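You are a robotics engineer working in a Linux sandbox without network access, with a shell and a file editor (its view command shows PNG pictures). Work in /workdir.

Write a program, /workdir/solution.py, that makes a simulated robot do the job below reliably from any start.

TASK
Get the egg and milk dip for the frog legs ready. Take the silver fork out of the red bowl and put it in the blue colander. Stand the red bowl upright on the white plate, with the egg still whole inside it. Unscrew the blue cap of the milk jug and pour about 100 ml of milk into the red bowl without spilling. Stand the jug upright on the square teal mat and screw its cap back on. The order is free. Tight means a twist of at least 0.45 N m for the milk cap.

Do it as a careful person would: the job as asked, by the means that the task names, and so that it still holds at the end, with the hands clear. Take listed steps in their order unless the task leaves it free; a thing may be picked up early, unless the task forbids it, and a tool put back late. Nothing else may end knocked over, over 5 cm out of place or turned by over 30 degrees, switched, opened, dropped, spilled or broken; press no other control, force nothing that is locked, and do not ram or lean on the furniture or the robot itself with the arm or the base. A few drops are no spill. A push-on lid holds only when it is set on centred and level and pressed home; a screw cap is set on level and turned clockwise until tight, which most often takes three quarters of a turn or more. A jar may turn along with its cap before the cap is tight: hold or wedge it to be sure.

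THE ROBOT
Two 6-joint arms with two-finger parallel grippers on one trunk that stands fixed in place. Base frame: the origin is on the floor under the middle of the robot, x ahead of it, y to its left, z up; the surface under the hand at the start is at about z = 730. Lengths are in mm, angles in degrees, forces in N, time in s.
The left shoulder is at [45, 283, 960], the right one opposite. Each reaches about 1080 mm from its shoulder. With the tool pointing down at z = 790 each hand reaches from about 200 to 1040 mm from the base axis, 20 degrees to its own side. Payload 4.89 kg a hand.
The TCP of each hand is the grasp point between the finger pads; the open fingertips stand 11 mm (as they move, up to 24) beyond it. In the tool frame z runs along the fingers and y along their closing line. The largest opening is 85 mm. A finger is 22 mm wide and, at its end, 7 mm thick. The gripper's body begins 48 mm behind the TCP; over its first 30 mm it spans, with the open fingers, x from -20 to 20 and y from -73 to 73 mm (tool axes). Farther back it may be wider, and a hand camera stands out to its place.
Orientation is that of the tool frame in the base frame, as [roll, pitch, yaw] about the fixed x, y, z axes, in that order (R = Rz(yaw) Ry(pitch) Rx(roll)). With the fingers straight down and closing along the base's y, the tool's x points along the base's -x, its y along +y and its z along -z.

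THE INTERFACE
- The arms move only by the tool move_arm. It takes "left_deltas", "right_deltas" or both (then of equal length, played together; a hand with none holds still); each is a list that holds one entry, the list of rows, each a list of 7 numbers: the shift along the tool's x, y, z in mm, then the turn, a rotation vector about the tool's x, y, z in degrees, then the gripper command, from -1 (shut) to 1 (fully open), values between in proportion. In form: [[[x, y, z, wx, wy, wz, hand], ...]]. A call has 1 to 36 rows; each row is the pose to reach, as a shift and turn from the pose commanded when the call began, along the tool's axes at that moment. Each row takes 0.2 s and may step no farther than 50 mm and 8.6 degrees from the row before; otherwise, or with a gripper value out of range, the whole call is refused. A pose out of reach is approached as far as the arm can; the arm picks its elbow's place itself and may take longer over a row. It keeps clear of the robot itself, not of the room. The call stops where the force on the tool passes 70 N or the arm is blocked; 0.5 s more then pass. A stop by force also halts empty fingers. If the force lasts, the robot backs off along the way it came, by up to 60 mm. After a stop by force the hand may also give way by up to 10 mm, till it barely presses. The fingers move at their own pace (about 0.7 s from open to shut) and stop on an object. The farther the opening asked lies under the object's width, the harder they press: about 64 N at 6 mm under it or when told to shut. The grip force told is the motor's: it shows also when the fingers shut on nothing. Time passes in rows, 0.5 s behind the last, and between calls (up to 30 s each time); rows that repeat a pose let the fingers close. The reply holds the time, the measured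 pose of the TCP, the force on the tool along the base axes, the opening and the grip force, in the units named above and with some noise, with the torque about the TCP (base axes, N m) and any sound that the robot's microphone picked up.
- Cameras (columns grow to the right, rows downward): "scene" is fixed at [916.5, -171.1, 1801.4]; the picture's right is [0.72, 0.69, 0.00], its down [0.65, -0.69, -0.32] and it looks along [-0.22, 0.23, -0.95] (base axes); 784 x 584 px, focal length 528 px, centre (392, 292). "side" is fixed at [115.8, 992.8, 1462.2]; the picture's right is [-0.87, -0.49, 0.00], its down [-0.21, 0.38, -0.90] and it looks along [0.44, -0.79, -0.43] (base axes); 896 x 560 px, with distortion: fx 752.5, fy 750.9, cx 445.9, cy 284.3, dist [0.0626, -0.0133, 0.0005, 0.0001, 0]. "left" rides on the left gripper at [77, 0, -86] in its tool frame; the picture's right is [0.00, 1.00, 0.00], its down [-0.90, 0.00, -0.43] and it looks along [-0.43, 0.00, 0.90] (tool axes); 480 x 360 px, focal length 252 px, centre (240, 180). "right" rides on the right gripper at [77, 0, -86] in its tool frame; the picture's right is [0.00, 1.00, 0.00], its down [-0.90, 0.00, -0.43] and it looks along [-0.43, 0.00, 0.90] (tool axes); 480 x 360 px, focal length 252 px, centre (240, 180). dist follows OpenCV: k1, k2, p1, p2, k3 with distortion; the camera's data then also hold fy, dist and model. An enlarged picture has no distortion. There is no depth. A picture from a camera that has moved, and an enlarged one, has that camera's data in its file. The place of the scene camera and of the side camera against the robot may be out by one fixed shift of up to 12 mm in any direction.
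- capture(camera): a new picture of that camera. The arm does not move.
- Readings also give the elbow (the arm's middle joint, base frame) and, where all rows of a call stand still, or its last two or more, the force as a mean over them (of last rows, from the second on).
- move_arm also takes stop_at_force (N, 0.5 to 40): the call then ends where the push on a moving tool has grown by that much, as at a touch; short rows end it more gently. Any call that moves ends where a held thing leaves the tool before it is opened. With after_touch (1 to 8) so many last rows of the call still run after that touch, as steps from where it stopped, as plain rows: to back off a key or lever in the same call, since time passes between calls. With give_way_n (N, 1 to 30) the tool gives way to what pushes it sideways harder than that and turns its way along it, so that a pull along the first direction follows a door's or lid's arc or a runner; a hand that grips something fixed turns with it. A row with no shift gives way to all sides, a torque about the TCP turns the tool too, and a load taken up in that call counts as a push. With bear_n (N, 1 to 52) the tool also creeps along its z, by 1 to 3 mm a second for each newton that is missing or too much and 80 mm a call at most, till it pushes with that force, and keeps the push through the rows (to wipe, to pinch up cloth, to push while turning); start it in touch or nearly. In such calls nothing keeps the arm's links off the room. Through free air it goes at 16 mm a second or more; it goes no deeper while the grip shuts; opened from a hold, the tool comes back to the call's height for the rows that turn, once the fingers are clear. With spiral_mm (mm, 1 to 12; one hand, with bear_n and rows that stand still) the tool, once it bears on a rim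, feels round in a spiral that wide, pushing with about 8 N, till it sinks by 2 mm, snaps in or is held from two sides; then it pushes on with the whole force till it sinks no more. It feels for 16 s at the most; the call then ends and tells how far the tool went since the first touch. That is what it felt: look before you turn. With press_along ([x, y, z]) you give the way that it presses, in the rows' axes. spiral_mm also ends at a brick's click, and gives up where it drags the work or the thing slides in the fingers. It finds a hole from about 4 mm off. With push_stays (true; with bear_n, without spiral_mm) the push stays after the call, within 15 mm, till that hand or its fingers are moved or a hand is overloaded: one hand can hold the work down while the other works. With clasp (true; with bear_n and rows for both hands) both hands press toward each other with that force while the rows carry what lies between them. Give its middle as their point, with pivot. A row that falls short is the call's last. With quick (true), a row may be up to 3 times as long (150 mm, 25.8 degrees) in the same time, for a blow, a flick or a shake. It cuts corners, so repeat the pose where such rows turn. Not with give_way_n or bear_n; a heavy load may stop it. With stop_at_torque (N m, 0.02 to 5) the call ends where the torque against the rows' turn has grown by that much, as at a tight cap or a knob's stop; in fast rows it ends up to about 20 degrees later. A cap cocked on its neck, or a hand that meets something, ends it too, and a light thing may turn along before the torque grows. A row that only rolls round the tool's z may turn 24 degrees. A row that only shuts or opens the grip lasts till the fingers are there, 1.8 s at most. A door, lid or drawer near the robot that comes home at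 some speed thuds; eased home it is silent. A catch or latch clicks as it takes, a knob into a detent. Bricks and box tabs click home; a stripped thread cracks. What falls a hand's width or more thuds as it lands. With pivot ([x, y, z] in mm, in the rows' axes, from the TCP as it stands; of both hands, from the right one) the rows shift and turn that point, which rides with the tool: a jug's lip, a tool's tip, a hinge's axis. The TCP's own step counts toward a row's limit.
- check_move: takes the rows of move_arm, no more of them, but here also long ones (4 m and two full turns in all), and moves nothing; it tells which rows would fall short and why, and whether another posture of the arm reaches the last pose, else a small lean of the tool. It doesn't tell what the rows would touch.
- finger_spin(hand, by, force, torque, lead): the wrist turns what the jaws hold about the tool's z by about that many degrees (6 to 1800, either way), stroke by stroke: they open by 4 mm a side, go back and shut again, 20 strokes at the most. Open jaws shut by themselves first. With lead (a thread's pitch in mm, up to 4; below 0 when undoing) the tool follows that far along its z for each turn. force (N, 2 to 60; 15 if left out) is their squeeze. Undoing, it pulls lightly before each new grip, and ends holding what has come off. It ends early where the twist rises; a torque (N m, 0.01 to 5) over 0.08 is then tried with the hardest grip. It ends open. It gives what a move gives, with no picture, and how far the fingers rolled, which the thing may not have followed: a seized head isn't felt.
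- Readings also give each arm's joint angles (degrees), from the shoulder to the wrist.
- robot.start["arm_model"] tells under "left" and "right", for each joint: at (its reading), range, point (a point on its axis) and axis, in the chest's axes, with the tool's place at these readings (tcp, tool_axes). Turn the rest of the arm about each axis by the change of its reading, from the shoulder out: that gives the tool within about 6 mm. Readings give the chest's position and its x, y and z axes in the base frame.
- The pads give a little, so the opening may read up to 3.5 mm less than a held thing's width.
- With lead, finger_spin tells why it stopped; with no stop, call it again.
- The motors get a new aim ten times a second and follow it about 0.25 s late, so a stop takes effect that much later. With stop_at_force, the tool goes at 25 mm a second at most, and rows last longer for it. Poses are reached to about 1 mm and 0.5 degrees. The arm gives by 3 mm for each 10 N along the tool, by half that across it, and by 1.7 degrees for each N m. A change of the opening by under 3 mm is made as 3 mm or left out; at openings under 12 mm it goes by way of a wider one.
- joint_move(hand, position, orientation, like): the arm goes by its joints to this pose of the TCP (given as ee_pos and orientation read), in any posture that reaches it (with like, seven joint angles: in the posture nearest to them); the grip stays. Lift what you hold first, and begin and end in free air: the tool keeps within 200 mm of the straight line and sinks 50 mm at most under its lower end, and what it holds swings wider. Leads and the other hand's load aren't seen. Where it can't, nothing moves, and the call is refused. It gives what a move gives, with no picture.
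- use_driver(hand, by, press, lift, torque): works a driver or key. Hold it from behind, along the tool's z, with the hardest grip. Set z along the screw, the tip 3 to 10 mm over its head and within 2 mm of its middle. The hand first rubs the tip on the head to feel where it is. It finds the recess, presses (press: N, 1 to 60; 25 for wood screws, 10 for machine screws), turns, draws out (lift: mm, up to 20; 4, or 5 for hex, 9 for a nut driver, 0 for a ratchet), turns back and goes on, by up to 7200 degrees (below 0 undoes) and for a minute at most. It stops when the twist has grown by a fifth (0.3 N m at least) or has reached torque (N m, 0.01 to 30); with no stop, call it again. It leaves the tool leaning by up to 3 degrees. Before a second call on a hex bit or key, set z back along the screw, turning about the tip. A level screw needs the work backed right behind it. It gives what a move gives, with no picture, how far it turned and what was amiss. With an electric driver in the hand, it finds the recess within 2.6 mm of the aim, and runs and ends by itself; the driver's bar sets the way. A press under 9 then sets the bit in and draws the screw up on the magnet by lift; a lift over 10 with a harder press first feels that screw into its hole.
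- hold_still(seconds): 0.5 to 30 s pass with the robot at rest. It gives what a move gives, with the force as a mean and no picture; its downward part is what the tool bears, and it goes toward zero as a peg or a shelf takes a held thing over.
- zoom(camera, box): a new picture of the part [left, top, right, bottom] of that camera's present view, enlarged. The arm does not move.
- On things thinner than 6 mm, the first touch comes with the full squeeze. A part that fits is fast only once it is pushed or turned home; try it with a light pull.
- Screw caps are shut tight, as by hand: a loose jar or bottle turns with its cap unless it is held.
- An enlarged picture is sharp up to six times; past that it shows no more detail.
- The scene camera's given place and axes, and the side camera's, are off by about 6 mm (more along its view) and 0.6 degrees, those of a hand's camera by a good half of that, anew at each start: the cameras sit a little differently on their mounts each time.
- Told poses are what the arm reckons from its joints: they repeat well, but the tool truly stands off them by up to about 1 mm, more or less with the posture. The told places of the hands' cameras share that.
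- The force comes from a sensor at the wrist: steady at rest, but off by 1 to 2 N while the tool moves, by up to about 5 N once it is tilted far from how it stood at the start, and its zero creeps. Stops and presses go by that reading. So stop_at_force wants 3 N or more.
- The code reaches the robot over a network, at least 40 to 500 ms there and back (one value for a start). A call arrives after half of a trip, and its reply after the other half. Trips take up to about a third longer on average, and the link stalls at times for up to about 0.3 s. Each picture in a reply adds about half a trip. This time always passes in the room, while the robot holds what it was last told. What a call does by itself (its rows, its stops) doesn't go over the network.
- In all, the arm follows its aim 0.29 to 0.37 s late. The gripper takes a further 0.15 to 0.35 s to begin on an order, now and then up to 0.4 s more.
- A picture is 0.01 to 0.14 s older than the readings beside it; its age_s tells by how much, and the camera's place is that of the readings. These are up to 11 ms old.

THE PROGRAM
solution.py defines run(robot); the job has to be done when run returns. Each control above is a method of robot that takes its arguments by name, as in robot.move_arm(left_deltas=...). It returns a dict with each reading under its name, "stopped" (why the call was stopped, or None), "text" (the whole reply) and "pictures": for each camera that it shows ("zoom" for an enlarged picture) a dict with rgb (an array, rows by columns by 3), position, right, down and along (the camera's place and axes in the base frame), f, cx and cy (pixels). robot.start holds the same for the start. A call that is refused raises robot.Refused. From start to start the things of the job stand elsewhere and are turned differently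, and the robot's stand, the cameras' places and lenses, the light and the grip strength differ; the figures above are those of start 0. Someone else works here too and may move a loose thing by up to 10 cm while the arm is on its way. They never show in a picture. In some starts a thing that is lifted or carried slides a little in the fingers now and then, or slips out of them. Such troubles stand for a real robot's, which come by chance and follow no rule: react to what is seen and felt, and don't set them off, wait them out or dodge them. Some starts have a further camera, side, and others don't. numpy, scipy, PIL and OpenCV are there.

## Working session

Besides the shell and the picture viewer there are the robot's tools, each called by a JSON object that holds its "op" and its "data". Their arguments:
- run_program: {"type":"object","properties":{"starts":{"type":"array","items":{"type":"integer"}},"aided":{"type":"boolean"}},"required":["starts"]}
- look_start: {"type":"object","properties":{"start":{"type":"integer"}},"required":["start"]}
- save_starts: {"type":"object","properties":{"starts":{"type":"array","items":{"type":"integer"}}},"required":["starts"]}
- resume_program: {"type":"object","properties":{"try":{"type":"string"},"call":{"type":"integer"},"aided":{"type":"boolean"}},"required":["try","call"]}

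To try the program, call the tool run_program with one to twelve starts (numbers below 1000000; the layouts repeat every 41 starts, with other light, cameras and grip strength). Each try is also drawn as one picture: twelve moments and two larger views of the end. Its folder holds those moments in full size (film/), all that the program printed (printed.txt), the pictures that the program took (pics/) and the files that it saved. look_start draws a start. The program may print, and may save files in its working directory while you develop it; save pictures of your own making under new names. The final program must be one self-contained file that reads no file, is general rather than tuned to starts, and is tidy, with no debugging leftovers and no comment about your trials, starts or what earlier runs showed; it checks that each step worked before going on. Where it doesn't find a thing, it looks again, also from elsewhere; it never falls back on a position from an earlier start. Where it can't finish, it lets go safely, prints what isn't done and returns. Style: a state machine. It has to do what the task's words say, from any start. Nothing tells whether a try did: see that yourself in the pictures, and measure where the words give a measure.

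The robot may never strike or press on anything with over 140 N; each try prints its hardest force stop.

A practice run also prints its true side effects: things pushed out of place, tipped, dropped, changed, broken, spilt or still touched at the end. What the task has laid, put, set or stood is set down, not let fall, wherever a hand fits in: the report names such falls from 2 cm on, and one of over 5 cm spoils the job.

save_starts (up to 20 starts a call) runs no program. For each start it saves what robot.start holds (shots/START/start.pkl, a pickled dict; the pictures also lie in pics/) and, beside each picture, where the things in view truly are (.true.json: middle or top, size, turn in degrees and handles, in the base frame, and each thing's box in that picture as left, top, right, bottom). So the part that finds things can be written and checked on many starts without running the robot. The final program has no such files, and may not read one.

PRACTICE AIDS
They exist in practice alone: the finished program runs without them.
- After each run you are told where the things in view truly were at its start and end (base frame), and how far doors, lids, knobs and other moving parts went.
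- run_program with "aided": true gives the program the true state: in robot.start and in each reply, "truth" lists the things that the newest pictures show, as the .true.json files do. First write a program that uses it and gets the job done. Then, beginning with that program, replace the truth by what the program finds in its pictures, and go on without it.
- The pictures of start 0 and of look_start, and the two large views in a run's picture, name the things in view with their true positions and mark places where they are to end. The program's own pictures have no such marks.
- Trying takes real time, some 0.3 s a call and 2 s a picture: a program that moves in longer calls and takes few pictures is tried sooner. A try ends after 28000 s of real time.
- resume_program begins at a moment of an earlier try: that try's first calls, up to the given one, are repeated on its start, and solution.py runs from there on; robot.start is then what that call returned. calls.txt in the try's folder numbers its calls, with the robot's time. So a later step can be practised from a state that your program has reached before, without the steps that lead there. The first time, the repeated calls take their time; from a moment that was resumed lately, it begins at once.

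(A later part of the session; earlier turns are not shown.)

```bash
cd /workdir/dev; cat src/70_job.py
```

```text
# ---------------------------------------------------------------- the job

MILK = 100.0
LIP = np.array([-18.0, 0.0, 248.0])
WAIT_TILT, FIRST_TILT, LAST_TILT = 60.0, 84.0, 112.0
JUG_CARRY = 860.0
CAP_GRIP, CAP_WIDTH, CAP_LOOSE = 257.5, 42.8, 3.5
HELD_CAP = Pose(CAP_GRIP * UP, tool(0.0))
HAND_OVER = Pose(np.array([500.0, -100.0, 1250.0]), tool(130.0, -35.0, 180.0))
CAP_TORQUE = 0.75
THREAD_PITCH = 3.5
TRIES = 5


def millilitres(level):
    """How much milk the bowl holds round the egg at that level."""
    return float(np.interp(level, (0, 13, 20.2, 45), (0, 22, 82, 330)))


def rim_grip(bowl, side, roll):
    """The tool on the bowl's rim at that bearing, leaning as the wall does."""
    return Pose(bowl + 64.5 * heading(side) + 64 * UP, tool(side + 180, 83.0, roll))


def fork_grip(fork, roll):
    return (fork @ Pose(np.zeros(3), tool(180.0, 65.0, roll))).back(9.0)


def cap_grip(jug, yaw, pitch=90.0):
    R = tool(yaw, pitch)
    return Pose(jug + (CAP_GRIP - 21) * UP + (90 - pitch) / 10 * UP - 21 * R[:, 2], R)


def handle_grip(jug):
    """The tool on the handle's bar of a jug in that pose."""
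    return jug @ Pose(HANDLE, tool(180.0, 40.0)).back(5.0)


def pouring(bowl, yaw, tilt):
    """The jug tipped toward that bearing with its lip over the bowl, as low as it clears the rim and the table."""
    R = slanted(np.zeros(3), yaw + 180, tilt).R
    offset = -20 * heading(yaw)
    points = (JUG.points - LIP) @ R.T + offset
    floor = np.interp(np.linalg.norm(points[:, :2], axis=1), (75, 115), (bowl[2] + BOWL.top + 18, TABLE + 60))
    return Pose(at_height(bowl + offset, np.max(floor - points[:, 2])) - R @ LIP, R)


def carried(jug):
    """That pose of the jug at the height where it passes over the other things."""
    return jug.moved((JUG_CARRY - (jug @ JUG.points)[:, 2].min()) * UP)


class State(Enum):
    PLAN = auto()
    SURVEY = auto()
    TAKE_BOWL = auto()
    STAND_BOWL = auto()
    TAKE_FORK = auto()
    LAY_FORK = auto()
    TAKE_JUG = auto()
    STAND_JUG = auto()
    HOLD_JUG = auto()
    UNSCREW = auto()
    POUR = auto()
    RETURN_JUG = auto()
    SCREW_ON = auto()
    FETCH_FORK = auto()
    FETCH_CAP = auto()
    TURN_CAP = auto()
    REVIEW = auto()
    RECOVER = auto()
    GIVE_UP = auto()
    DONE = auto()


FORK_STATES = {State.TAKE_FORK, State.LAY_FORK, State.FETCH_FORK}


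class Goal(Enum):
    BOWL = "the bowl on the plate"
    FORK = "the fork in the colander"
    JUG = "the jug on the mat"
    MILK = "the milk in the bowl"
    CAP = "the cap tight again"


class Job(Cell):
    """The state machine: each state is the method of its name and returns the next state."""

    def __init__(self, robot):
        super().__init__(robot)
        self.done = set()
        self.surveyed = False
        self.jug_top = CAP
        self.setbacks, self.blocks = Counter(), Counter()

    def run(self):
        state = State.PLAN
        while state is not State.DONE:
            self.blocked = self.blocks[state]
            try:
                state = getattr(self, state.name.lower())()
            except Trouble as trouble:
                print(f"{state.name}: {trouble}")
                self.blocks[state] += isinstance(trouble, Blocked)
                self.setbacks[state] += 1
                state = State.RECOVER if self.setbacks[state] < TRIES else State.GIVE_UP
        missing = [goal.value for goal in Goal if goal not in self.done]
        print("Not done: " + ", ".join(missing) if missing else "The dip is ready.")

    def plan(self):
        """Picks the next step from what is done and what the hands hold; only the fork can be left out."""
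        left, right, done = self.left.load, self.right.load, self.done
        given_up = {state for state, count in self.setbacks.items() if count >= TRIES}
        if given_up - FORK_STATES:
            return State.DONE
        if not self.surveyed:
            return State.SURVEY
        if Goal.BOWL not in done:
            return State.STAND_BOWL if right is BOWL else State.TAKE_BOWL
        if Goal.FORK not in done and not given_up:
            return State.LAY_FORK if right is FORK else State.TAKE_FORK
        if Goal.JUG not in done and self.jug_top is CAP and right is not JUG:
            return State.STAND_JUG if left is JUG else State.TAKE_JUG
        if Goal.CAP in done:
            return State.REVIEW
        if Goal.JUG in done and self.jug_top is MOUTH and left is not CAP:
            return State.FETCH_CAP
        if right is not JUG:
            return State.HOLD_JUG
        if self.jug_top is CAP:
            return State.UNSCREW
        if Goal.MILK not in done:
            return State.POUR
        return State.SCREW_ON if Goal.JUG in done else State.RETURN_JUG

    def survey(self):
        for arm in (self.left, self.right):
            arm.travel(arm.rest)
        view = self.scene.look()
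        for shape in (BOWL, COLANDER, PLATE, MAT, CAP):
            seen = find(view, shape, HEIGHTS[shape])
            if seen.score > SURE[shape]:
                self.at[shape] = seen.foot
        shifts = []
        for arm, shape in ((self.left, MAT), (self.right, PLATE)):
            self.align(arm, shape)
            arm.travel(arm.rest)
            foot = self.at[shape]
            seemed = self.glance(self.scene, shape, 60.0)
            shifts += [] if seemed is None else [foot - seemed]
            self.at[shape] = foot
        if shifts:
            self.scene.mount = self.scene.mount.moved(np.mean(shifts, axis=0) @ view.pose.R)
            self.scene.whole = self.scene.look()
        self.surveyed = True
        return State.PLAN

    # ------------------------------------------------------------ the bowl

    def take_bowl(self):
        arm = self.right
        self.left.travel(self.left.rest)
        bowl = self.locate(arm, BOWL)
        fork = fork_in_bowl(arm.zoom(bowl + 60 * UP, 100.0), bowl)
        sides = [arm.facing(bowl) + 180 + swing for swing in swings(20, 180)]
        options = [(side, roll) for side in sides for roll in (90.0, -90.0)
                   if fork is None or abs(wrap(side - bearing(fork.p - bowl))) > 55]
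        grip = self.roomiest(options, lambda option: self.room(
            arm, [rim_grip(bowl, *option), rim_grip(bowl + 80 * UP, *option)], (BOWL, PLATE)))
        arm.travel(rim_grip(bowl, *grip).back(78.0))
        bowl = self.still_there(arm, BOWL)
        arm.reach(rim_grip(bowl, *grip), 38.0)
        arm.take(BOWL, Pose(bowl, np.eye(3)), 6.0)
        del self.at[BOWL]
        arm.go(arm.pose.moved(88 * UP), 60.0)
        return State.STAND_BOWL

    def stand_bowl(self):
        arm, watcher = self.right, self.left
        if PLATE not in self.at:
            self.search(watcher, PLATE)
        self.was_moved(PLATE)
        hover = at_height(self.at[PLATE], PLATE_WELL + 55)
        poses = (arm.putting(slanted(hover, arm.place.yaw + swing)) for swing in swings(20, 160))
        arm.travel(self.roomiest(poses, lambda pose: self.room(arm, steps(line(arm.pose, pose), 5), (PLATE, COLANDER))),
                   110.0, arm.pose.p[2])
        plate = self.locate(watcher, PLATE, 50.0)
        if apart(plate, hover) > 25:
            watcher.travel(watcher.rest)
            raise Trouble("the plate has been moved")
        arm.regard(watcher, BOWL)
        short = arm.lower(Pose(at_height(plate, PLATE_WELL), arm.place.R), 4.0)
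        if short > 9:
            raise Trouble(f"the bowl came to rest {short:.0f} mm above the plate's well")
        self.at[BOWL] = arm.place.p
        arm.leave(32.0)
        bowl = self.glance(watcher, BOWL)
        if bowl is None or apart(bowl, plate) > 10 or abs(bowl[2] - PLATE_WELL) > 6:
            raise Trouble("the bowl doesn't stand in the middle of the plate")
        self.done.add(Goal.BOWL)
        watcher.travel(watcher.rest)
        return State.PLAN

    # ------------------------------------------------------------ the fork

    def take_fork(self):
        arm = self.right
        self.locate(arm, COLANDER)
        for pitch in (88.0, 72.0):
            bowl = self.locate(arm, BOWL, pitch)
            view = arm.zoom(bowl + 60 * UP, 100.0)
            fork = fork_in_bowl(view, bowl)
            if fork is not None:
                break
        else:
            return State.PLAN if self.fork_is_laid() else State.FETCH_FORK
        if egg_in_bowl(view, bowl) is None:
            print("The egg isn't to be seen in the bowl.")
        fork = fork @ SAME.moved([20.0, 0.0, 0.0])
        roll = self.roomiest((0.0, 180.0), lambda roll: self.room(arm, [fork_grip(fork, roll)], (BOWL, PLATE)))
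        arm.travel(fork_grip(fork, roll).back(70.0))
        fork = fork.moved(at_height(self.still_there(arm, BOWL) - bowl, 0))
        arm.reach(fork_grip(fork, roll), 38.0)
        arm.take(FORK, fork, 14.0)
        arm.go(arm.pose.moved(120 * UP), 80.0)
        return State.LAY_FORK

    def lay_fork(self):
        arm = self.right
        self.was_moved(COLANDER)
        colander = self.at[COLANDER]
        poses = (arm.putting(slanted(colander + 68 * heading(side) + 57 * UP, side, tilt))
                 for tilt in (11.0, 5.0) for side in 195 + swings(15, 165))
        pose = self.roomiest(poses, lambda pose: self.room(arm, [pose.back(110.0), pose], (COLANDER,)), 15.0)
        arm.travel(pose.back(110.0), 150.0)
        if self.was_moved(COLANDER):
            raise Trouble("the colander has been moved")
        arm.go(pose.back(45.0), 100.0)
        if arm.feel(pose, 5.5) > 30:
            raise Trouble("the fork met something above the colander's bottom")
        arm.leave(30.0)
        if not self.fork_is_laid():
            raise Trouble("the fork isn't to be seen in the colander")
        return State.PLAN

    def fork_is_laid(self):
        """Looks into the colander for the fork, and withdraws the hand."""
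        arm = self.right
        colander = self.locate(arm, COLANDER)
        if fork_in_colander(arm.zoom(colander + 35 * UP, 110.0), colander) is not None:
            self.done.add(Goal.FORK)
        arm.travel(arm.rest)
        return Goal.FORK in self.done

    # ------------------------------------------------------------ the jug

    def find_jug(self):
        """The standing jug's pose with x toward its handle, by the left hand's camera."""
        for pitch in (80.0, 65.0, 50.0):
            foot = self.locate(self.left, self.jug_top, pitch)
            yaw = handle_bearing(self.left.zoom(foot + 170 * UP, 110.0), foot)
            if yaw is not None:
                return slanted(foot, yaw)
        raise Trouble("the jug's handle can't be made out")

    def jug_places(self):
        """The poses of the jug on the mat that leave the right hand most room at the handle."""
        arm, mat = self.right, at_height(self.at[MAT], MAT_TOP)
        places = [slanted(mat, arm.facing(mat) + 180 + swing) for swing in swings(15, 75)]
        rooms = [self.room(arm, [grip.back(70.0), grip], (MAT,), [self.left.rest]) for grip in map(handle_grip, places)]
        return [place for place, room in zip(places, rooms) if room >= min(30.0, max(rooms) - 5)]

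    def mat_under(self, jug):
        """Where the mat lies, seen past the jug with the left hand's camera."""
        self.left.travel(self.vantage(self.left, jug + 70 * UP, 420.0, 50.0))
        mat = self.glance(self.left, MAT, 110.0)
        if mat is None or apart(jug, mat) > 30:
            raise Trouble("the mat isn't under the jug")
        return mat

    def check_jug_on_mat(self):
        if apart(self.mat_under(self.at[self.jug_top]), self.locate(self.left, self.jug_top)) > 12:
            raise Trouble("the jug doesn't stand on the middle of the mat")
        self.done.add(Goal.JUG)

    def take_jug(self):
        arm = self.left
        self.right.travel(self.right.rest)
        jug = self.find_jug()
        options = [(arm.facing(jug.p) + swing, pitch) for pitch in (70.0, 60.0, 50.0) for swing in swings(20, 60)]
        grip = self.roomiest(options, lambda option: self.room(
            arm, [cap_grip(jug.p, *option), cap_grip(jug.p + 60 * UP, *option)], (CAP,)), 15.0)
        arm.travel(cap_grip(jug.p, *grip).back(85.0))
        jug = Pose(self.still_there(arm, CAP), jug.R)
        arm.reach(cap_grip(jug.p, *grip), 70.0)
        arm.take(JUG, jug, CAP_WIDTH)
        del self.at[CAP]
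        arm.go(arm.pose.moved(60 * UP), 60.0)
        return State.STAND_JUG

    def stand_jug(self):
        arm = self.left
        if MAT not in self.at:
            self.search(self.right, MAT)
        self.was_moved(MAT)
        start = arm.place

        def route(place, rise, aside):
            goal = Pose(at_height(place.p, TABLE + rise), place.R)
            first = Pose(at_height(start.p, TABLE + rise), start.R)
            via = first.toward(goal, 0.5).moved(aside * np.cross(UP, heading(bearing(goal.p - first.p))))
            return [arm.putting(pose) for pose in (first, via, goal)]

        places = self.jug_places()
        routes = (route(place, rise, aside) for rise in (60.0, 130.0) for place in places for aside in swings(50, 150))
        way = self.roomiest(routes, lambda way: self.room(arm, steps(through(way), 15)), 12.0)
        arm.go(way[0], 80.0)
        arm.follow(through(way), 110.0)
        if self.was_moved(MAT):
            raise Trouble("the mat has been moved")
        self.set_jug_down(arm, 70.0)
        self.check_jug_on_mat()
        return State.PLAN

    def set_jug_down(self, arm, opening):
        short = arm.lower(slanted(at_height(self.at[MAT], MAT_TOP), arm.place.yaw), 3.0)
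        if short > 25:
            raise Trouble(f"the jug came to rest {short:.0f} mm above the mat")
        self.at[self.jug_top] = at_height(arm.place.p, MAT_TOP)
        arm.leave(opening)

    def hold_jug(self):
        arm = self.right
        jug = self.find_jug()
        grip = handle_grip(jug)
        ways = [line(arm.pose, grip.back(70.0), bulge=bulge) for bulge in (0.0, 50.0, 100.0)]
        try:
            arm.follow(self.roomiest(ways, lambda way: self.room(arm, steps(way, 9) + [grip], (self.jug_top,)), 15.0))
        except Trouble:
            if self.jug_top is CAP:
                self.done.discard(Goal.JUG)
            raise
        jug = Pose(self.still_there(self.left, self.jug_top), jug.R)
        arm.reach(handle_grip(jug), 47.0)
        arm.take(JUG, jug, 15.7)
        return State.PLAN

    def over_cap(self, jug):
        """The left hand's grip on the cap from straight above."""
        arm = self.left
        grips = (cap_grip(jug, arm.facing(jug) + swing) for swing in swings(30, 90))
        return self.roomiest(grips, lambda grip: self.room(arm, [grip.back(85.0)], (CAP, MOUTH)))

    def reach_cap(self):
        arm = self.left
        grip = self.over_cap(self.locate(arm, CAP))
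        arm.travel(grip.back(85.0))
        arm.reach(Pose(self.still_there(arm, CAP) + CAP_GRIP * UP, grip.R), 62.0)

    def lift_cap(self):
        """Lifts the loose cap off the neck, and looks that the jug is open."""
        arm = self.left
        arm.take(CAP, arm.pose @ HELD_CAP, CAP_WIDTH)
        self.at[MOUTH], self.jug_top = self.at.pop(CAP), MOUTH
        arm.go(arm.pose.back(60.0), 50.0)
        self.locate(arm, MOUTH, 88.0)

    def unscrew(self):
        self.reach_cap()
        stop, _ = self.left.spin(by=-720.0, force=50.0, lead=-THREAD_PITCH)
        if "come off" not in stop:
            raise Trouble(f"the cap didn't come off: {stop}")
        self.lift_cap()
        return State.PLAN

    def carry_jug(self, goal):
        """Brings the open jug by its handle to that pose, over the other things."""
        arm = self.right
        start = arm.place
        arm.go(arm.putting(carried(start)), 80.0)
        arm.follow(lambda t: arm.putting(carried(start.toward(goal, t))), 110.0)

    def regard_jug(self):
        """Looks with the left hand's camera how the jug hangs in the right hand."""
        arm = self.right
        arm.grasp = arm.pose.inverse() @ jug_in_fingers(self.left.look(), arm.place)

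    def pour(self):
        arm, watcher = self.right, self.left
        watcher.travel(watcher.rest)
        self.was_moved(BOWL)
        bowl = self.at[BOWL]
        self.at.pop(MOUTH, None)
        self.done.discard(Goal.JUG)

        def tipping(yaw):
            return [arm.putting(pouring(bowl, yaw, tilt)) for tilt in (WAIT_TILT, FIRST_TILT, 95.0, LAST_TILT)]

        yaws = [yaw for yaw in arm.facing(bowl) + swings(10, 90) if -10 < yaw < 100]
        yaw = self.roomiest(yaws, lambda yaw: self.room(arm, tipping(yaw), (BOWL, PLATE, MAT)))
        self.carry_jug(pouring(bowl, yaw, WAIT_TILT))
        posts = (aimed(bowl + 40 * UP, yaw - 90 + swing, pitch, distance)
                 for distance in (400.0, 480.0) for pitch in (48.0, 56.0) for swing in swings(15, 60))
        watcher.travel(self.roomiest(posts, lambda post: self.room_to(watcher, post, meanwhile=(*tipping(yaw), arm.pose))))
        if self.glance(watcher, BOWL, 110.0) is None or apart(self.at[BOWL], bowl) > 25:
            raise Trouble("the bowl isn't under the jug")
        bowl = self.still_there(watcher, BOWL)
        self.tip(bowl, yaw, WAIT_TILT, 90.0)
        self.regard_jug()
        try:
            self.dose(bowl, yaw)
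        finally:
            if arm.holds():
                self.tip(bowl, yaw, WAIT_TILT, 90.0)
        self.done.add(Goal.MILK)
        watcher.travel(watcher.rest)
        return State.PLAN

    def tip(self, bowl, yaw, tilt, speed):
        arm = self.right
        now = math.degrees(math.acos(arm.place.R[2, 2]))
        off = arm.place.p - pouring(bowl, yaw, now).p
        arm.follow(lambda t: arm.putting(pouring(bowl, yaw, now + t * (tilt - now)).moved((1 - t) * off)), speed)

    def dose(self, bowl, yaw):
        """Tips the jug bit by bit while the left camera gauges the milk; tips it back for each exact reading."""
        def gauge():
            view = self.left.zoom(bowl + 40 * UP, 90.0)
            seen = fit(view, BOWL, bowl, reach=6.0)
            if seen.score < 0.3 or apart(seen.foot, bowl) > 12:
                raise Trouble("the bowl is no longer under the jug")
            return millilitres(milk_level(view, bowl)), self.link.readings["time"]

        tilt = FIRST_TILT
        volume, then = gauge()
        while volume < MILK - 10:
            self.tip(bowl, yaw, tilt, 60.0)
            flow = 0.0
            while volume + 1.5 * flow < MILK - 3:
                if flow < 5:
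                    tilt += 0.4 if volume else 0.8
                    if tilt > LAST_TILT:
                        raise Trouble(f"the jug gave only {volume:.0f} ml")
                    self.right.play([self.right.putting(pouring(bowl, yaw, tilt))])
                else:
                    self.link.wait(0.5)
                before, earlier = volume, then
                volume, then = gauge()
                flow = (volume - before) / (then - earlier)
            self.tip(bowl, yaw, tilt - 10, 120.0)
            self.link.wait(4.0)
            volume, then = gauge()
            tilt -= 0.4
        print(f"Poured about {volume:.0f} ml.")

    def return_jug(self):
        arm = self.right
        self.left.travel(self.left.rest)
        self.at.pop(MOUTH, None)
        self.was_moved(MAT)
        place = self.jug_places()[0]
        self.carry_jug(place)
        arm.go(arm.putting(place.moved(45 * UP)), 80.0)
        self.mat_under(place.p)
        self.regard_jug()
        self.set_jug_down(arm, 47.0)
        self.check_jug_on_mat()
        return State.PLAN

    def screw_on(self):
        arm = self.left
        if arm.load is not CAP:
            raise Trouble("the cap isn't in the hand")
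        seat = at_height(self.locate(arm, MOUTH, 88.0), MAT_TOP + CAP_LOOSE)
        grip = self.over_cap(seat)
        arm.travel(arm.putting(grip.back(85.0) @ HELD_CAP))
        arm.regard(arm, CAP)
        if arm.lower(Pose(seat, arm.place.R), 5.0) > 4:
            arm.wriggle()
        if arm.place.p[2] > seat[2] + 4:
            raise Trouble("the cap didn't go over the jug's neck")
        arm.let_go(55.0)
        self.at[CAP], self.jug_top = self.at.pop(MOUTH), CAP
        arm.go(grip, 50.0)
        stop, rolled = arm.spin(by=900.0, force=40.0, lead=THREAD_PITCH, torque=CAP_TORQUE)
        arm.leave(65.0)
        if "torque asked for" not in stop or rolled < 120:
            raise Trouble(f"the cap didn't run down its thread: {rolled:.0f} degrees, {stop}")
        self.right.leave(47.0)
        if self.locate(arm, CAP)[2] > MAT_TOP + 2:
            raise Trouble("the cap stands too high")
        self.done.add(Goal.CAP)
        return State.PLAN

    # ------------------------------------------------------------ things that have slipped

    def fetch_fork(self):
        """Looks at the fallen fork from straight above, so that its height doesn't matter, and feels down to it."""
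        arm = self.right
        middle = fork_fallen(self.scene.whole, self.scene.look())
        for _ in range(2):
            if middle is not None:
                arm.travel(self.vantage(arm, middle.p, 380.0, 90.0))
                middle = fork_near(arm.zoom(middle.p, 130.0), middle)
        if middle is None:
            raise Trouble("the fork is nowhere to be seen")
        grips = (fork_grip(Pose(at_height(middle @ [55, 0, 0], TABLE + 6), middle.R), roll) for roll in (0.0, 180.0))
        grip = self.roomiest(grips, lambda grip: self.room_to(arm, grip, (MAT, PLATE)), 15.0)
        arm.travel(grip.moved(135 * UP))
        arm.grip(28.0)
        arm.feel(grip, 4.0)
        arm.take(FORK, Pose(at_height(middle @ [72, 0, 0], arm.pose.p[2] - 25), middle.R), 12.0)
        arm.go(arm.pose.moved(100 * UP), 80.0)
        return State.LAY_FORK

    def over_loose_cap(self, arm):
        """Brings that hand over the fallen cap; tells the grip on it, and the place of a jug that would wear it so."""
        below = (CAP.top - LOOSE_CAP.top - 2) * UP
        cap = self.locate(arm, LOOSE_CAP)
        options = [(arm.facing(cap) + swing, pitch) for pitch in (90.0, 70.0, 55.0) for swing in swings(30, 150)]
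        yaw, pitch = self.roomiest(options, lambda option: self.room_to(
            arm, cap_grip(cap - below, *option), (LOOSE_CAP, MAT, PLATE)), 12.0)
        arm.travel(cap_grip(cap - below, yaw, pitch).back(70.0))
        foot = self.still_there(arm, LOOSE_CAP) - below
        return cap_grip(foot, yaw, pitch), slanted(foot, yaw)

    def take_loose_cap(self, arm, grip, place):
        arm.reach(grip, 58.0)
        arm.take(CAP, place, CAP_WIDTH)
        del self.at[LOOSE_CAP]
        arm.go(grip.moved(70 * UP), 80.0)

    def fetch_cap(self):
        """Looks for the cap on the jug's neck, then on the table; there the shut fingertips feel which side is up."""
        arm, jug = self.left, self.at[MOUTH]
        arm.travel(self.vantage(arm, jug + CAP.top * UP, 210.0))
        if find(arm.look(), CAP, HEIGHTS[CAP], jug, 10.0).score > SURE[CAP]:
            self.at[CAP] = self.at.pop(MOUTH)
            self.reach_cap()
            self.lift_cap()
            return State.PLAN
        if self.right.load is JUG:
            self.right.leave(47.0)
        self.right.travel(self.right.rest)
        grip, place = self.over_loose_cap(arm)
        arm.grip(0.0)
        arm.go(grip.moved(35 * UP), 100.0)
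        closed_side_up = arm.feel(grip.moved(5 * UP), 4.0, 2.0)
        arm.go(grip.back(70.0), 100.0)
        if not closed_side_up:
            arm.travel(arm.rest)
            return State.TURN_CAP
        self.take_loose_cap(arm, grip, place)
        return State.PLAN

    def turn_cap(self):
        """The right hand takes the overturned cap and holds its closed side out to the left hand."""
        left, right = self.left, self.right
        self.take_loose_cap(right, *self.over_loose_cap(right))
        right.travel(right.putting(HAND_OVER @ HELD_CAP))
        grip = right.place @ HELD_CAP @ Pose(31 * UP, turn([1, 1, 0], 180.0))
        left.travel(grip.back(90.0))
        left.reach(grip, 62.0)
        left.take(CAP, grip @ HELD_CAP, CAP_WIDTH)
        right.leave(62.0)
        right.travel(right.rest)
        left.travel(left.rest)
        return State.PLAN

    # ------------------------------------------------------------ the end, and setbacks

    def review(self):
        """With the hands clear, looks whether the bowl and the jug still stand where they belong."""
        for arm in (self.left, self.right):
            arm.travel(arm.rest)
        for goal, shapes in ((Goal.BOWL, (BOWL, PLATE)), (Goal.JUG, (CAP, MAT))):
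            for shape in shapes:
                self.was_moved(shape)
            if apart(*(self.at[shape] for shape in shapes)) > 25:
                self.done.discard(goal)
                raise Trouble(f"no longer true: {goal.value}")
        return State.DONE

    def recover(self):
        """Frees the empty hands, and withdraws each hand that carries no more than the cap."""
        for arm in (self.left, self.right):
            if not arm.holds():
                arm.let_go(max(arm.width + 15, 40.0))
            if arm.load in (None, CAP):
                if arm.pose.p[2] < CRUISE - 40:
                    arm.go(arm.pose.back(50.0), 80.0)
                arm.travel(arm.rest)
        return State.PLAN

    def give_up(self):
        """Puts back what the hands hold where they took it, and clears them away."""
        for arm in (self.right, self.left):
            with suppress(Trouble):
                if arm.holds():
                    if max(arm.place.gap(arm.taken_from)) > 10:
                        arm.travel(arm.putting(arm.taken_from.moved(40 * UP)), 110.0)
                    arm.lower(arm.taken_from, 4.0)
                arm.leave(arm.width + 30)
            with suppress(Trouble):
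                arm.travel(arm.rest)
        return State.PLAN


def run(robot):
    Job(robot).run()
```

```bash
cd /workdir/dev; cat src/50_arm.py src/60_cell.py
```

```text
# ---------------------------------------------------------------- the arms

CAMERA = Pose(np.array([77.0, 0.0, -86.0]), turn([0, 1, 0], -25.46) @ turn(UP, 90))
JOINT_RANGE = np.array([(-170, 170), (-95, 112), (12, 164), (-66, 273), (15, 165), (-175, 175), (-90, 56)])
CRUISE = 1090.0
WIDE_OPEN = 85.0


class Trouble(Exception):
    """A step went wrong; looking again and retrying may mend it."""


class Blocked(Trouble):
    """An arm didn't get where it was sent; another pose may do."""


def posture(side, pose):
    """The joint angles and the hand's angle off the arm's plane, and the arm as balls (x, y, z, radius); None out of reach."""
    x, y, z = pose.R.T
    shoulder, hand = np.array([60.0, 420.0 * side, 960.0]), pose.p - 242 * z
    if apart(hand, shoulder) < 134:
        return None
    off = math.asin(134 / apart(hand, shoulder))
    swing = bearing(hand - shoulder) + side * math.degrees(off)
    ahead, inward = heading(swing), -side * heading(swing + 90)
    lean = math.atan2(-z @ ahead, -z[2])
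    link = math.cos(lean) * ahead - math.sin(lean) * UP
    wrist = hand - 100 * link - 134 * inward
    out, high = (wrist - shoulder) @ ahead, wrist[2] - shoulder[2]
    cosine = (out ** 2 + high ** 2 - 425 ** 2 - 392 ** 2) / (2 * 425 * 392)
    if abs(cosine) > 1:
        return None
    bend = math.acos(cosine)
    lift = math.atan2(out, high) - math.atan2(392 * math.sin(bend), 425 + 392 * cosine)
    roll = -side * math.atan2(x @ np.cross(link, z), -x @ link)
    joints = np.array([-side * swing, *np.degrees([lift, bend, lift + bend - lean, math.acos(np.clip(z @ inward, -1, 1)), roll, off])])
    elbow = shoulder + 425 * (math.sin(lift) * ahead + math.cos(lift) * UP)
    parts = [(shoulder + 138 * inward, elbow + 138 * inward, 60, 7), (elbow, wrist, 52, 8), (wrist, wrist + 190 * inward, 48, 5),
             (hand - 100 * link, hand + 20 * link, 48, 4), (hand - 20 * z, pose.p - 100 * z, 44, 5),
             (pose.p - 60 * z - 45 * y, pose.p - 60 * z + 45 * y, 26, 3), (pose @ CAMERA.p, pose @ CAMERA.p - 15 * z, 28, 2),
             (pose.p - 20 * z, pose.p, 22, 2)]
    return joints, np.concatenate([np.column_stack([np.linspace(a, b, n), np.full(n, r)]) for a, b, r, n in parts])


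def between(balls, others):
    """The narrowest gap between two sets of balls."""
    return np.min(np.linalg.norm(balls[:, None, :3] - others[:, :3], axis=2) - balls[:, 3:] - others[:, 3])


def beside(balls, foot, radius, height):
    """The narrowest gap between the balls and an upright cylinder."""
    gaps = np.array([np.linalg.norm(balls[:, :2] - foot[:2], axis=1) - radius, balls[:, 2] - foot[2] - height])
    return np.min(np.linalg.norm(np.maximum(gaps, 0), axis=0) + np.minimum(gaps.max(0), 0) - balls[:, 3])


def aimed(target, yaw, pitch, distance):
    """The tool pose from which the camera sees the target clear of the fingers, along that bearing and pitch."""
    sight = tool(yaw, pitch)
    R = sight @ turn([0, 1, 0], 8.0)
    return Pose(target - distance * sight[:, 2] - R @ CAMERA.p, R)


def line(start, goal, spin=0.0, bulge=0.0):
    """The way between two poses as a function of 0..1; it may spin further about the tool's z, and bulge forward."""
    return lambda t: start.toward(goal, t).moved([4 * bulge * t * (1 - t), 0, 0]) @ Pose(np.zeros(3), turn(UP, spin * t))


def through(poses):
    """The way through these poses, straight from each to the next."""
    def way(t):
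        leg = min(int(t * (len(poses) - 1)), len(poses) - 2)
        return poses[leg].toward(poses[leg + 1], t * (len(poses) - 1) - leg)
    return way


def steps(way, count=13):
    return [way(t) for t in np.linspace(0, 1, count)]


class Link:
    """The robot's controls, keeping the newest readings."""

    def __init__(self, robot):
        self.robot = robot
        self.readings = dict(robot.start)

    def call(self, control, **arguments):
        try:
            reply = getattr(self.robot, control)(**arguments)
        except self.robot.Refused as refusal:
            raise Blocked(f"{control} was refused: {refusal}") from refusal
        self.readings.update(reply)
        return reply

    def wait(self, seconds):
        self.call("hold_still", seconds=seconds)


class Camera:
    """A camera; mount is its true place relative to the told one."""

    def __init__(self, link, name):
        self.link, self.name = link, name
        self.mount = SAME
        self.whole = self.look()

    def placed(self, told):
        return told @ self.mount

    def view(self, picture):
        view = View(picture)
        view.pose = self.placed(view.pose)
        return view

    def look(self):
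        return self.view(self.link.call("capture", camera=self.name)["pictures"][self.name])

    def zoom(self, point, radius):
        """An enlarged picture of what lies within radius of the point."""
        size = np.array([self.whole.width, self.whole.height])
        half = size / 2 * np.clip(2 * radius * self.whole.scale(point) / size[1], 1 / 6, 1)
        middle = np.clip(self.whole.project(point), half, size - half)
        box = np.round([*(middle - half), *(middle + half)]).astype(int).tolist()
        return self.view(self.link.call("zoom", camera=self.name, box=box)["pictures"]["zoom"])


class Arm(Camera):
    """An arm with its gripper and its camera; side is 1 on the left and -1 on the right."""

    def __init__(self, link, name, side):
        super().__init__(link, name)
        self.side = side
        self.opening = self.width
        self.load = None
        self.load_width = 0.0
        self.grasp = self.taken_from = SAME

    @property
    def pose(self):
        readings = self.link.readings
        return Pose(np.array(readings[self.name + "_ee_pos"], float),
                    Rotation.from_euler("xyz", readings[self.name + "_orientation"], degrees=True).as_matrix())

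    @property
    def width(self):
        return self.link.readings[self.name + "_grip_width"]

    @property
    def rest(self):
        return Pose(np.array([360.0, 520.0 * self.side, 1170.0]), tool(30.0 * self.side))

    def facing(self, point):
        """The bearing along which the arm reaches that point with a straight wrist."""
        out = point[:2] - [60.0, 420.0 * self.side]
        return bearing(out) + self.side * math.degrees(math.asin(134 / max(np.linalg.norm(out), 200)))

    def placed(self, told):
        return Pose(self.pose.p, told.R @ CAMERA.R.T) @ CAMERA @ self.mount

    def zoom(self, point, radius):
        self.whole.pose = self.pose @ CAMERA @ self.mount
        return super().zoom(point, radius)

    def play(self, poses, **options):
        """One call through these poses; tells why it stopped, if it did."""
        here = self.pose.inverse()
        moves = [here @ pose for pose in poses]
        hand = float(np.clip(2 * self.opening / WIDE_OPEN - 1, -1, 1))
        rows = [[*move.p.tolist(), *Rotation.from_matrix(move.R).as_rotvec(degrees=True).tolist(), hand] for move in moves]
        stopped = self.link.call("move_arm", **{self.name + "_deltas": [rows]}, **options)["stopped"]
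        if self.load is not None and not self.holds():
            raise Trouble(f"the {self.load.name} slipped out of the fingers")
        return stopped

    def follow(self, way, speed=200.0):
        """Moves along a way, easing in and out, at up to speed mm/s and a sixth as many degrees a second."""
        marks, poses = np.linspace(0, 1, 41), steps(way, 41)
        gaps = np.array([a.gap(b) for a, b in zip(poses, poses[1:])])
        effort = np.append(0, np.cumsum(np.maximum(gaps[:, 0], 6 * gaps[:, 1]) / (0.2 * speed) + 1e-9))
        calls = math.ceil(effort[-1] / 30)
        rows = math.ceil(effort[-1] / calls) + 3
        progress = np.cumsum(np.minimum(np.minimum(np.arange(rows) + 1, rows - np.arange(rows)), 4))
        for call in range(calls):
            shares = np.interp((call + progress / progress[-1]) / calls * effort[-1], effort, marks)
            stopped = self.play([way(share) for share in (*shares, shares[-1])])
            if stopped:
                raise Blocked(f"the {self.name} arm was stopped: {stopped}")
        distance, angle = self.pose.gap(way(1.0))
        if distance > 8 or angle > 4:
            raise Blocked(f"the {self.name} arm fell short by {distance:.0f} mm and {angle:.0f} degrees")

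    def go(self, goal, speed=200.0):
        self.follow(line(self.pose, goal), speed)

    def feel(self, goal, force, step=3.0):
        """Moves slowly toward the goal till something pushes back; tells how far short of it that was."""
        rows = int(np.clip(self.pose.gap(goal)[0] / step, 2, 36))
        stopped = self.play(steps(line(self.pose, goal), rows + 1)[1:], stop_at_force=force)
        return self.pose.gap(goal)[0] if stopped else 0.0

    def reach(self, goal, opening):
        """Brings the fingers, that far open, round what they are to take, gently over the last stretch."""
        self.opening = opening
        self.go(goal.back(55.0), 100.0)
        if self.feel(goal, 5.0, 4.0) > 4:
            raise Trouble("the fingers met something on their way in")

    def grip(self, opening):
        self.opening = opening
        self.play([self.pose] * 3)

    def take(self, shape, place, width):
        """Shuts on the thing at that place, which is to be that wide between the fingers."""
        self.grip(0.0)
        if abs(self.width - width) > 2 + 0.1 * width:
            raise Trouble(f"the fingers shut to {self.width:.0f} mm and missed the {shape.name}")
        self.load, self.load_width = shape, self.width
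        self.grasp, self.taken_from = self.pose.inverse() @ place, place

    def holds(self):
        return self.load is not None and self.width > 0.7 * self.load_width - 1

    @property
    def place(self):
        """The load's pose."""
        return self.pose @ self.grasp

    def putting(self, place):
        """The tool pose that brings the load to that place."""
        return place @ self.grasp.inverse()

    def regard(self, camera, shape):
        """Looks with that camera how the load sits in the fingers, in case it has slid."""
        place = self.place
        seen = fit(camera.zoom(place.p + shape.top * UP, 1.5 * shape.radius), shape, place.p, reach=15.0)
        if seen.score > 0.4:
            self.grasp = self.pose.inverse() @ Pose(seen.foot, place.R)

    def lower(self, place, force):
        """Sets the load down at that place by touch; tells how much higher than expected it came to rest."""
        self.go(self.putting(place.moved(28 * UP)), 80.0)
        if not self.feel(self.putting(place.moved(-22 * UP)), force, 2.0):
            raise Trouble(f"nothing is to be felt under the {self.load.name}")
        return self.place.p[2] - place.p[2]

    def wriggle(self):
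        """Feels round in a small spiral till the load sinks off the rim that it bears on."""
        self.play([self.pose] * 3, bear_n=6.0, spiral_mm=4.0)

    def spin(self, **options):
        """Turns what is between the jaws stroke by stroke; tells why that ended and how far the fingers rolled."""
        reply = self.link.call("finger_spin", hand=self.name, **options)
        self.opening = self.width
        return reply["stopped"] or "no stop", abs(reply["fingers rolled"])

    def let_go(self, opening):
        self.load = None
        self.grip(opening)

    def leave(self, opening, distance=75.0):
        """Lets go and draws straight back."""
        self.let_go(opening)
        self.go(self.pose.back(distance), 100.0)

    def balls(self, pose):
        """The arm with its load as balls, in that pose."""
        found = posture(self.side, pose)
        balls = found[1] if found else np.append(pose.p, 100.0)[None]
        if self.load is None:
            return balls
        points = (pose @ self.grasp) @ self.load.points[::len(self.load.points) // 150 + 1]
        return np.vstack([balls, np.column_stack([points, np.zeros(len(points))])])

    def slack(self, poses):
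        """The least that any joint has left to its limit on a way through these poses, in degrees."""
        postures = [posture(self.side, pose) for pose in poses]
        if any(found is None for found in postures):
            return -math.inf
        joints = np.array([found[0] for found in postures])
        if np.abs(np.diff(joints, axis=0)).max(initial=0) > 150:
            return -math.inf
        return np.minimum(joints - JOINT_RANGE[:, 0], JOINT_RANGE[:, 1] - joints).min()

    def route(self, goal, height=CRUISE):
        """Three ways that suit the joints: up to that height, across, and down to the goal."""
        start, end = self.raised(self.pose, height), self.raised(goal, height)
        spins = (0.0,) if self.load in (BOWL, JUG) else (0.0, 360.0, -360.0)
        ways = [line(start, end, spin, bulge) for spin in spins for bulge in (0.0, 80.0, 160.0)]
        across = next((way for way in ways if self.slack(steps(way)) > 2), ways[0])
        return line(self.pose, start), across, line(end, goal)

    def travel(self, goal, speed=230.0, height=CRUISE):
        if max(self.pose.gap(goal)) < 3:
            return
        if self.load is None:
            self.opening = WIDE_OPEN
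        for way in self.route(goal, height):
            if max(way(0.0).gap(way(0.5))) > 0.5:
                self.follow(way, speed)

    def raised(self, pose, height):
        """The pose at about that height or above, drawn in toward the shoulder as far as the reach demands."""
        if pose.p[2] > height - 25:
            return pose
        high = Pose(at_height(pose.p, height), pose.R)
        inward = unit([60.0 - pose.p[0], 420.0 * self.side - pose.p[1], 0.0])
        return next((high.moved(d * inward) for d in range(0, 100, 10) if self.slack([high.moved(d * inward)]) > 0), high)


# ---------------------------------------------------------------- the table and what stands on it

MAT_TOP = TABLE + 4
PLATE_WELL = TABLE + 6
HEIGHTS = {BOWL: (TABLE, TABLE + 50, TABLE + 100, TABLE + 150), COLANDER: (TABLE,), PLATE: (TABLE,), MAT: (TABLE,),
           CAP: (TABLE, MAT_TOP + 4), MOUTH: (TABLE, MAT_TOP), LOOSE_CAP: (TABLE, TABLE + 10)}
SURE = {BOWL: 0.5, COLANDER: 0.5, PLATE: 0.45, MAT: 0.3, CAP: 0.5, MOUTH: 0.55, LOOSE_CAP: 0.5}
ROBOT_PARTS = ((np.zeros(3), 100.0, 2000.0), (np.array([-3000.0, 0.0, 0.0]), 3180.0, 830.0))


class Cell:
    """Keeps track of where things stand, and picks poses and viewpoints that leave the arms room."""

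    def __init__(self, robot):
        self.link = Link(robot)
        self.left, self.right = Arm(self.link, "left", 1), Arm(self.link, "right", -1)
        self.scene = Camera(self.link, "scene")
        self.at = {}
        self.blocked = 0

    def room(self, arm, poses, near=(), meanwhile=()):
        """The arm's narrowest gap in these poses, but for the things it is to come near; a joint's degree counts as 3 mm.

        The other arm counts where it is, or else in the poses that it will have meanwhile.
        """
        slack = arm.slack(poses)
        if slack < 0:
            return slack
        other = self.left if arm is self.right else self.right
        balls = np.vstack([arm.balls(pose) for pose in poses])
        things = [(at_height(foot, 0), max(shape.radius, 60), foot[2] + shape.top)
                  for shape, foot in self.at.items() if shape not in near]
        return min(3 * slack, *(beside(balls, *cylinder) for cylinder in (*ROBOT_PARTS, *things)),
                   *(between(balls, other.balls(pose)) for pose in meanwhile or [other.pose]))

    def room_to(self, arm, goal, near=(), meanwhile=()):
        """The room at that goal, provided that the joints allow the route there."""
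        room = self.room(arm, [goal], near, meanwhile)
        least = min(arm.slack([arm.pose]), 0) - 1
        return room if room < 0 or arm.slack([pose for way in arm.route(goal) for pose in steps(way)]) >= least else -1.0

    def roomiest(self, options, room, enough=35.0):
        """The first option that leaves enough room, or else the one that leaves most; a later one after each blocked try."""
        usable = []
        for option in options:
            gap = min(room(option), enough)
            if gap > 5:
                usable.append((gap, option))
            if sum(gap == enough for gap, _ in usable) > self.blocked:
                break
        if not usable:
            raise Trouble("no pose leaves the arm room")
        return sorted(usable, key=lambda entry: -entry[0])[min(self.blocked, len(usable) - 1)][1]

    def vantage(self, arm, point, distance, pitch=80.0, aside=0.0):
        yaw = arm.facing(point) + aside
        options = (aimed(point, yaw + swing, pitch - drop, distance) for drop in (0, 10, 20, 30) for swing in swings(25, 75))
        return self.roomiest(options, lambda pose: self.room_to(arm, pose))

    def glance(self, camera, shape, within=25.0):
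        """The thing's place as the camera sees it now near its last one, which is then updated; or None."""
        foot = self.at[shape]
        seen = find(camera.zoom(foot + shape.top * UP, 1.15 * shape.radius + within), shape, HEIGHTS[shape], foot, within)
        if seen.score < SURE[shape]:
            return None
        self.at[shape] = seen.foot
        return seen.foot

    def still_there(self, camera, shape):
        """The thing's place by a last look before the fingers go in."""
        before = self.at[shape]
        foot = self.glance(camera, shape, 20.0)
        if foot is None or apart(foot, before) > 12:
            raise Trouble(f"the {shape.name} is no longer where it was")
        return foot

    def was_moved(self, shape):
        """Whether the scene camera shows the thing away from its last place, which is then updated."""
        foot = self.at[shape]
        now = self.glance(self.scene, shape, 130.0)
        if now is None or apart(now, foot) < 15:
            self.at[shape] = foot
        return self.at[shape] is not foot

    def sweep(self, arm):
        """Pictures of the whole table: from the scene camera, then from the hand in several places."""
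        arm.travel(arm.rest)
        yield self.scene.look()
        for x, y in ((450, 250), (450, -150), (750, -150), (750, 250)):
            arm.travel(self.vantage(arm, np.array([x, y * arm.side, TABLE + 100]), 450.0, 65.0))
            yield arm.look()

    def search(self, arm, shape):
        for view in self.sweep(arm):
            seen = find(view, shape, HEIGHTS[shape])
            if seen.score > SURE[shape]:
                self.at[shape] = seen.foot
                return
        raise Trouble(f"the {shape.name} is nowhere to be seen")

    def locate(self, arm, shape, pitch=80.0):
        """Where the thing stands now, seen from near by with that hand's camera, which stays there."""
        for aside in (0.0, 0.0, 50.0, -50.0):
            if shape not in self.at:
                self.search(arm, shape)
            guess = self.at[shape]
            arm.travel(self.vantage(arm, guess + shape.top * UP, 180.0 + 1.4 * shape.radius, pitch, aside))
            foot = self.glance(arm, shape, 35.0)
            if foot is not None and apart(foot, guess) < 35:
                return foot
            seen = find(arm.look(), shape, HEIGHTS[shape], guess)
            if seen.score > SURE[shape]:
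                self.at[shape] = seen.foot
            elif aside:
                self.search(arm, shape)
        raise Trouble(f"the {shape.name} can't be made out")

    def align(self, arm, shape):
        """Finds how the hand's camera really sits on its mount by looking at one thing from four sides."""
        top = self.locate(arm, shape) + shape.top * UP
        views, points = [], []
        for aside, distance in ((-100.0, 300.0), (-35.0, 420.0), (35.0, 300.0), (100.0, 420.0)):
            arm.travel(self.vantage(arm, top, distance, 75.0, aside))
            view = arm.zoom(top, 1.5 * shape.radius)
            seen = find(view, shape, HEIGHTS[shape], top, 25.0)
            if seen.score > 0.6:
                views.append(view)
                points.append(fit(view, shape, seen.foot, seen.yaw).foot + shape.top * UP)
        mount, point, misfit = calibrate(views, points, top[2]) if len(views) > 2 else (SAME, top, math.inf)
        if misfit > 2.5:
            raise Trouble(f"the views of the {shape.name} don't agree")
        arm.mount = arm.mount @ mount
        self.at[shape] = point - shape.top * UP
```

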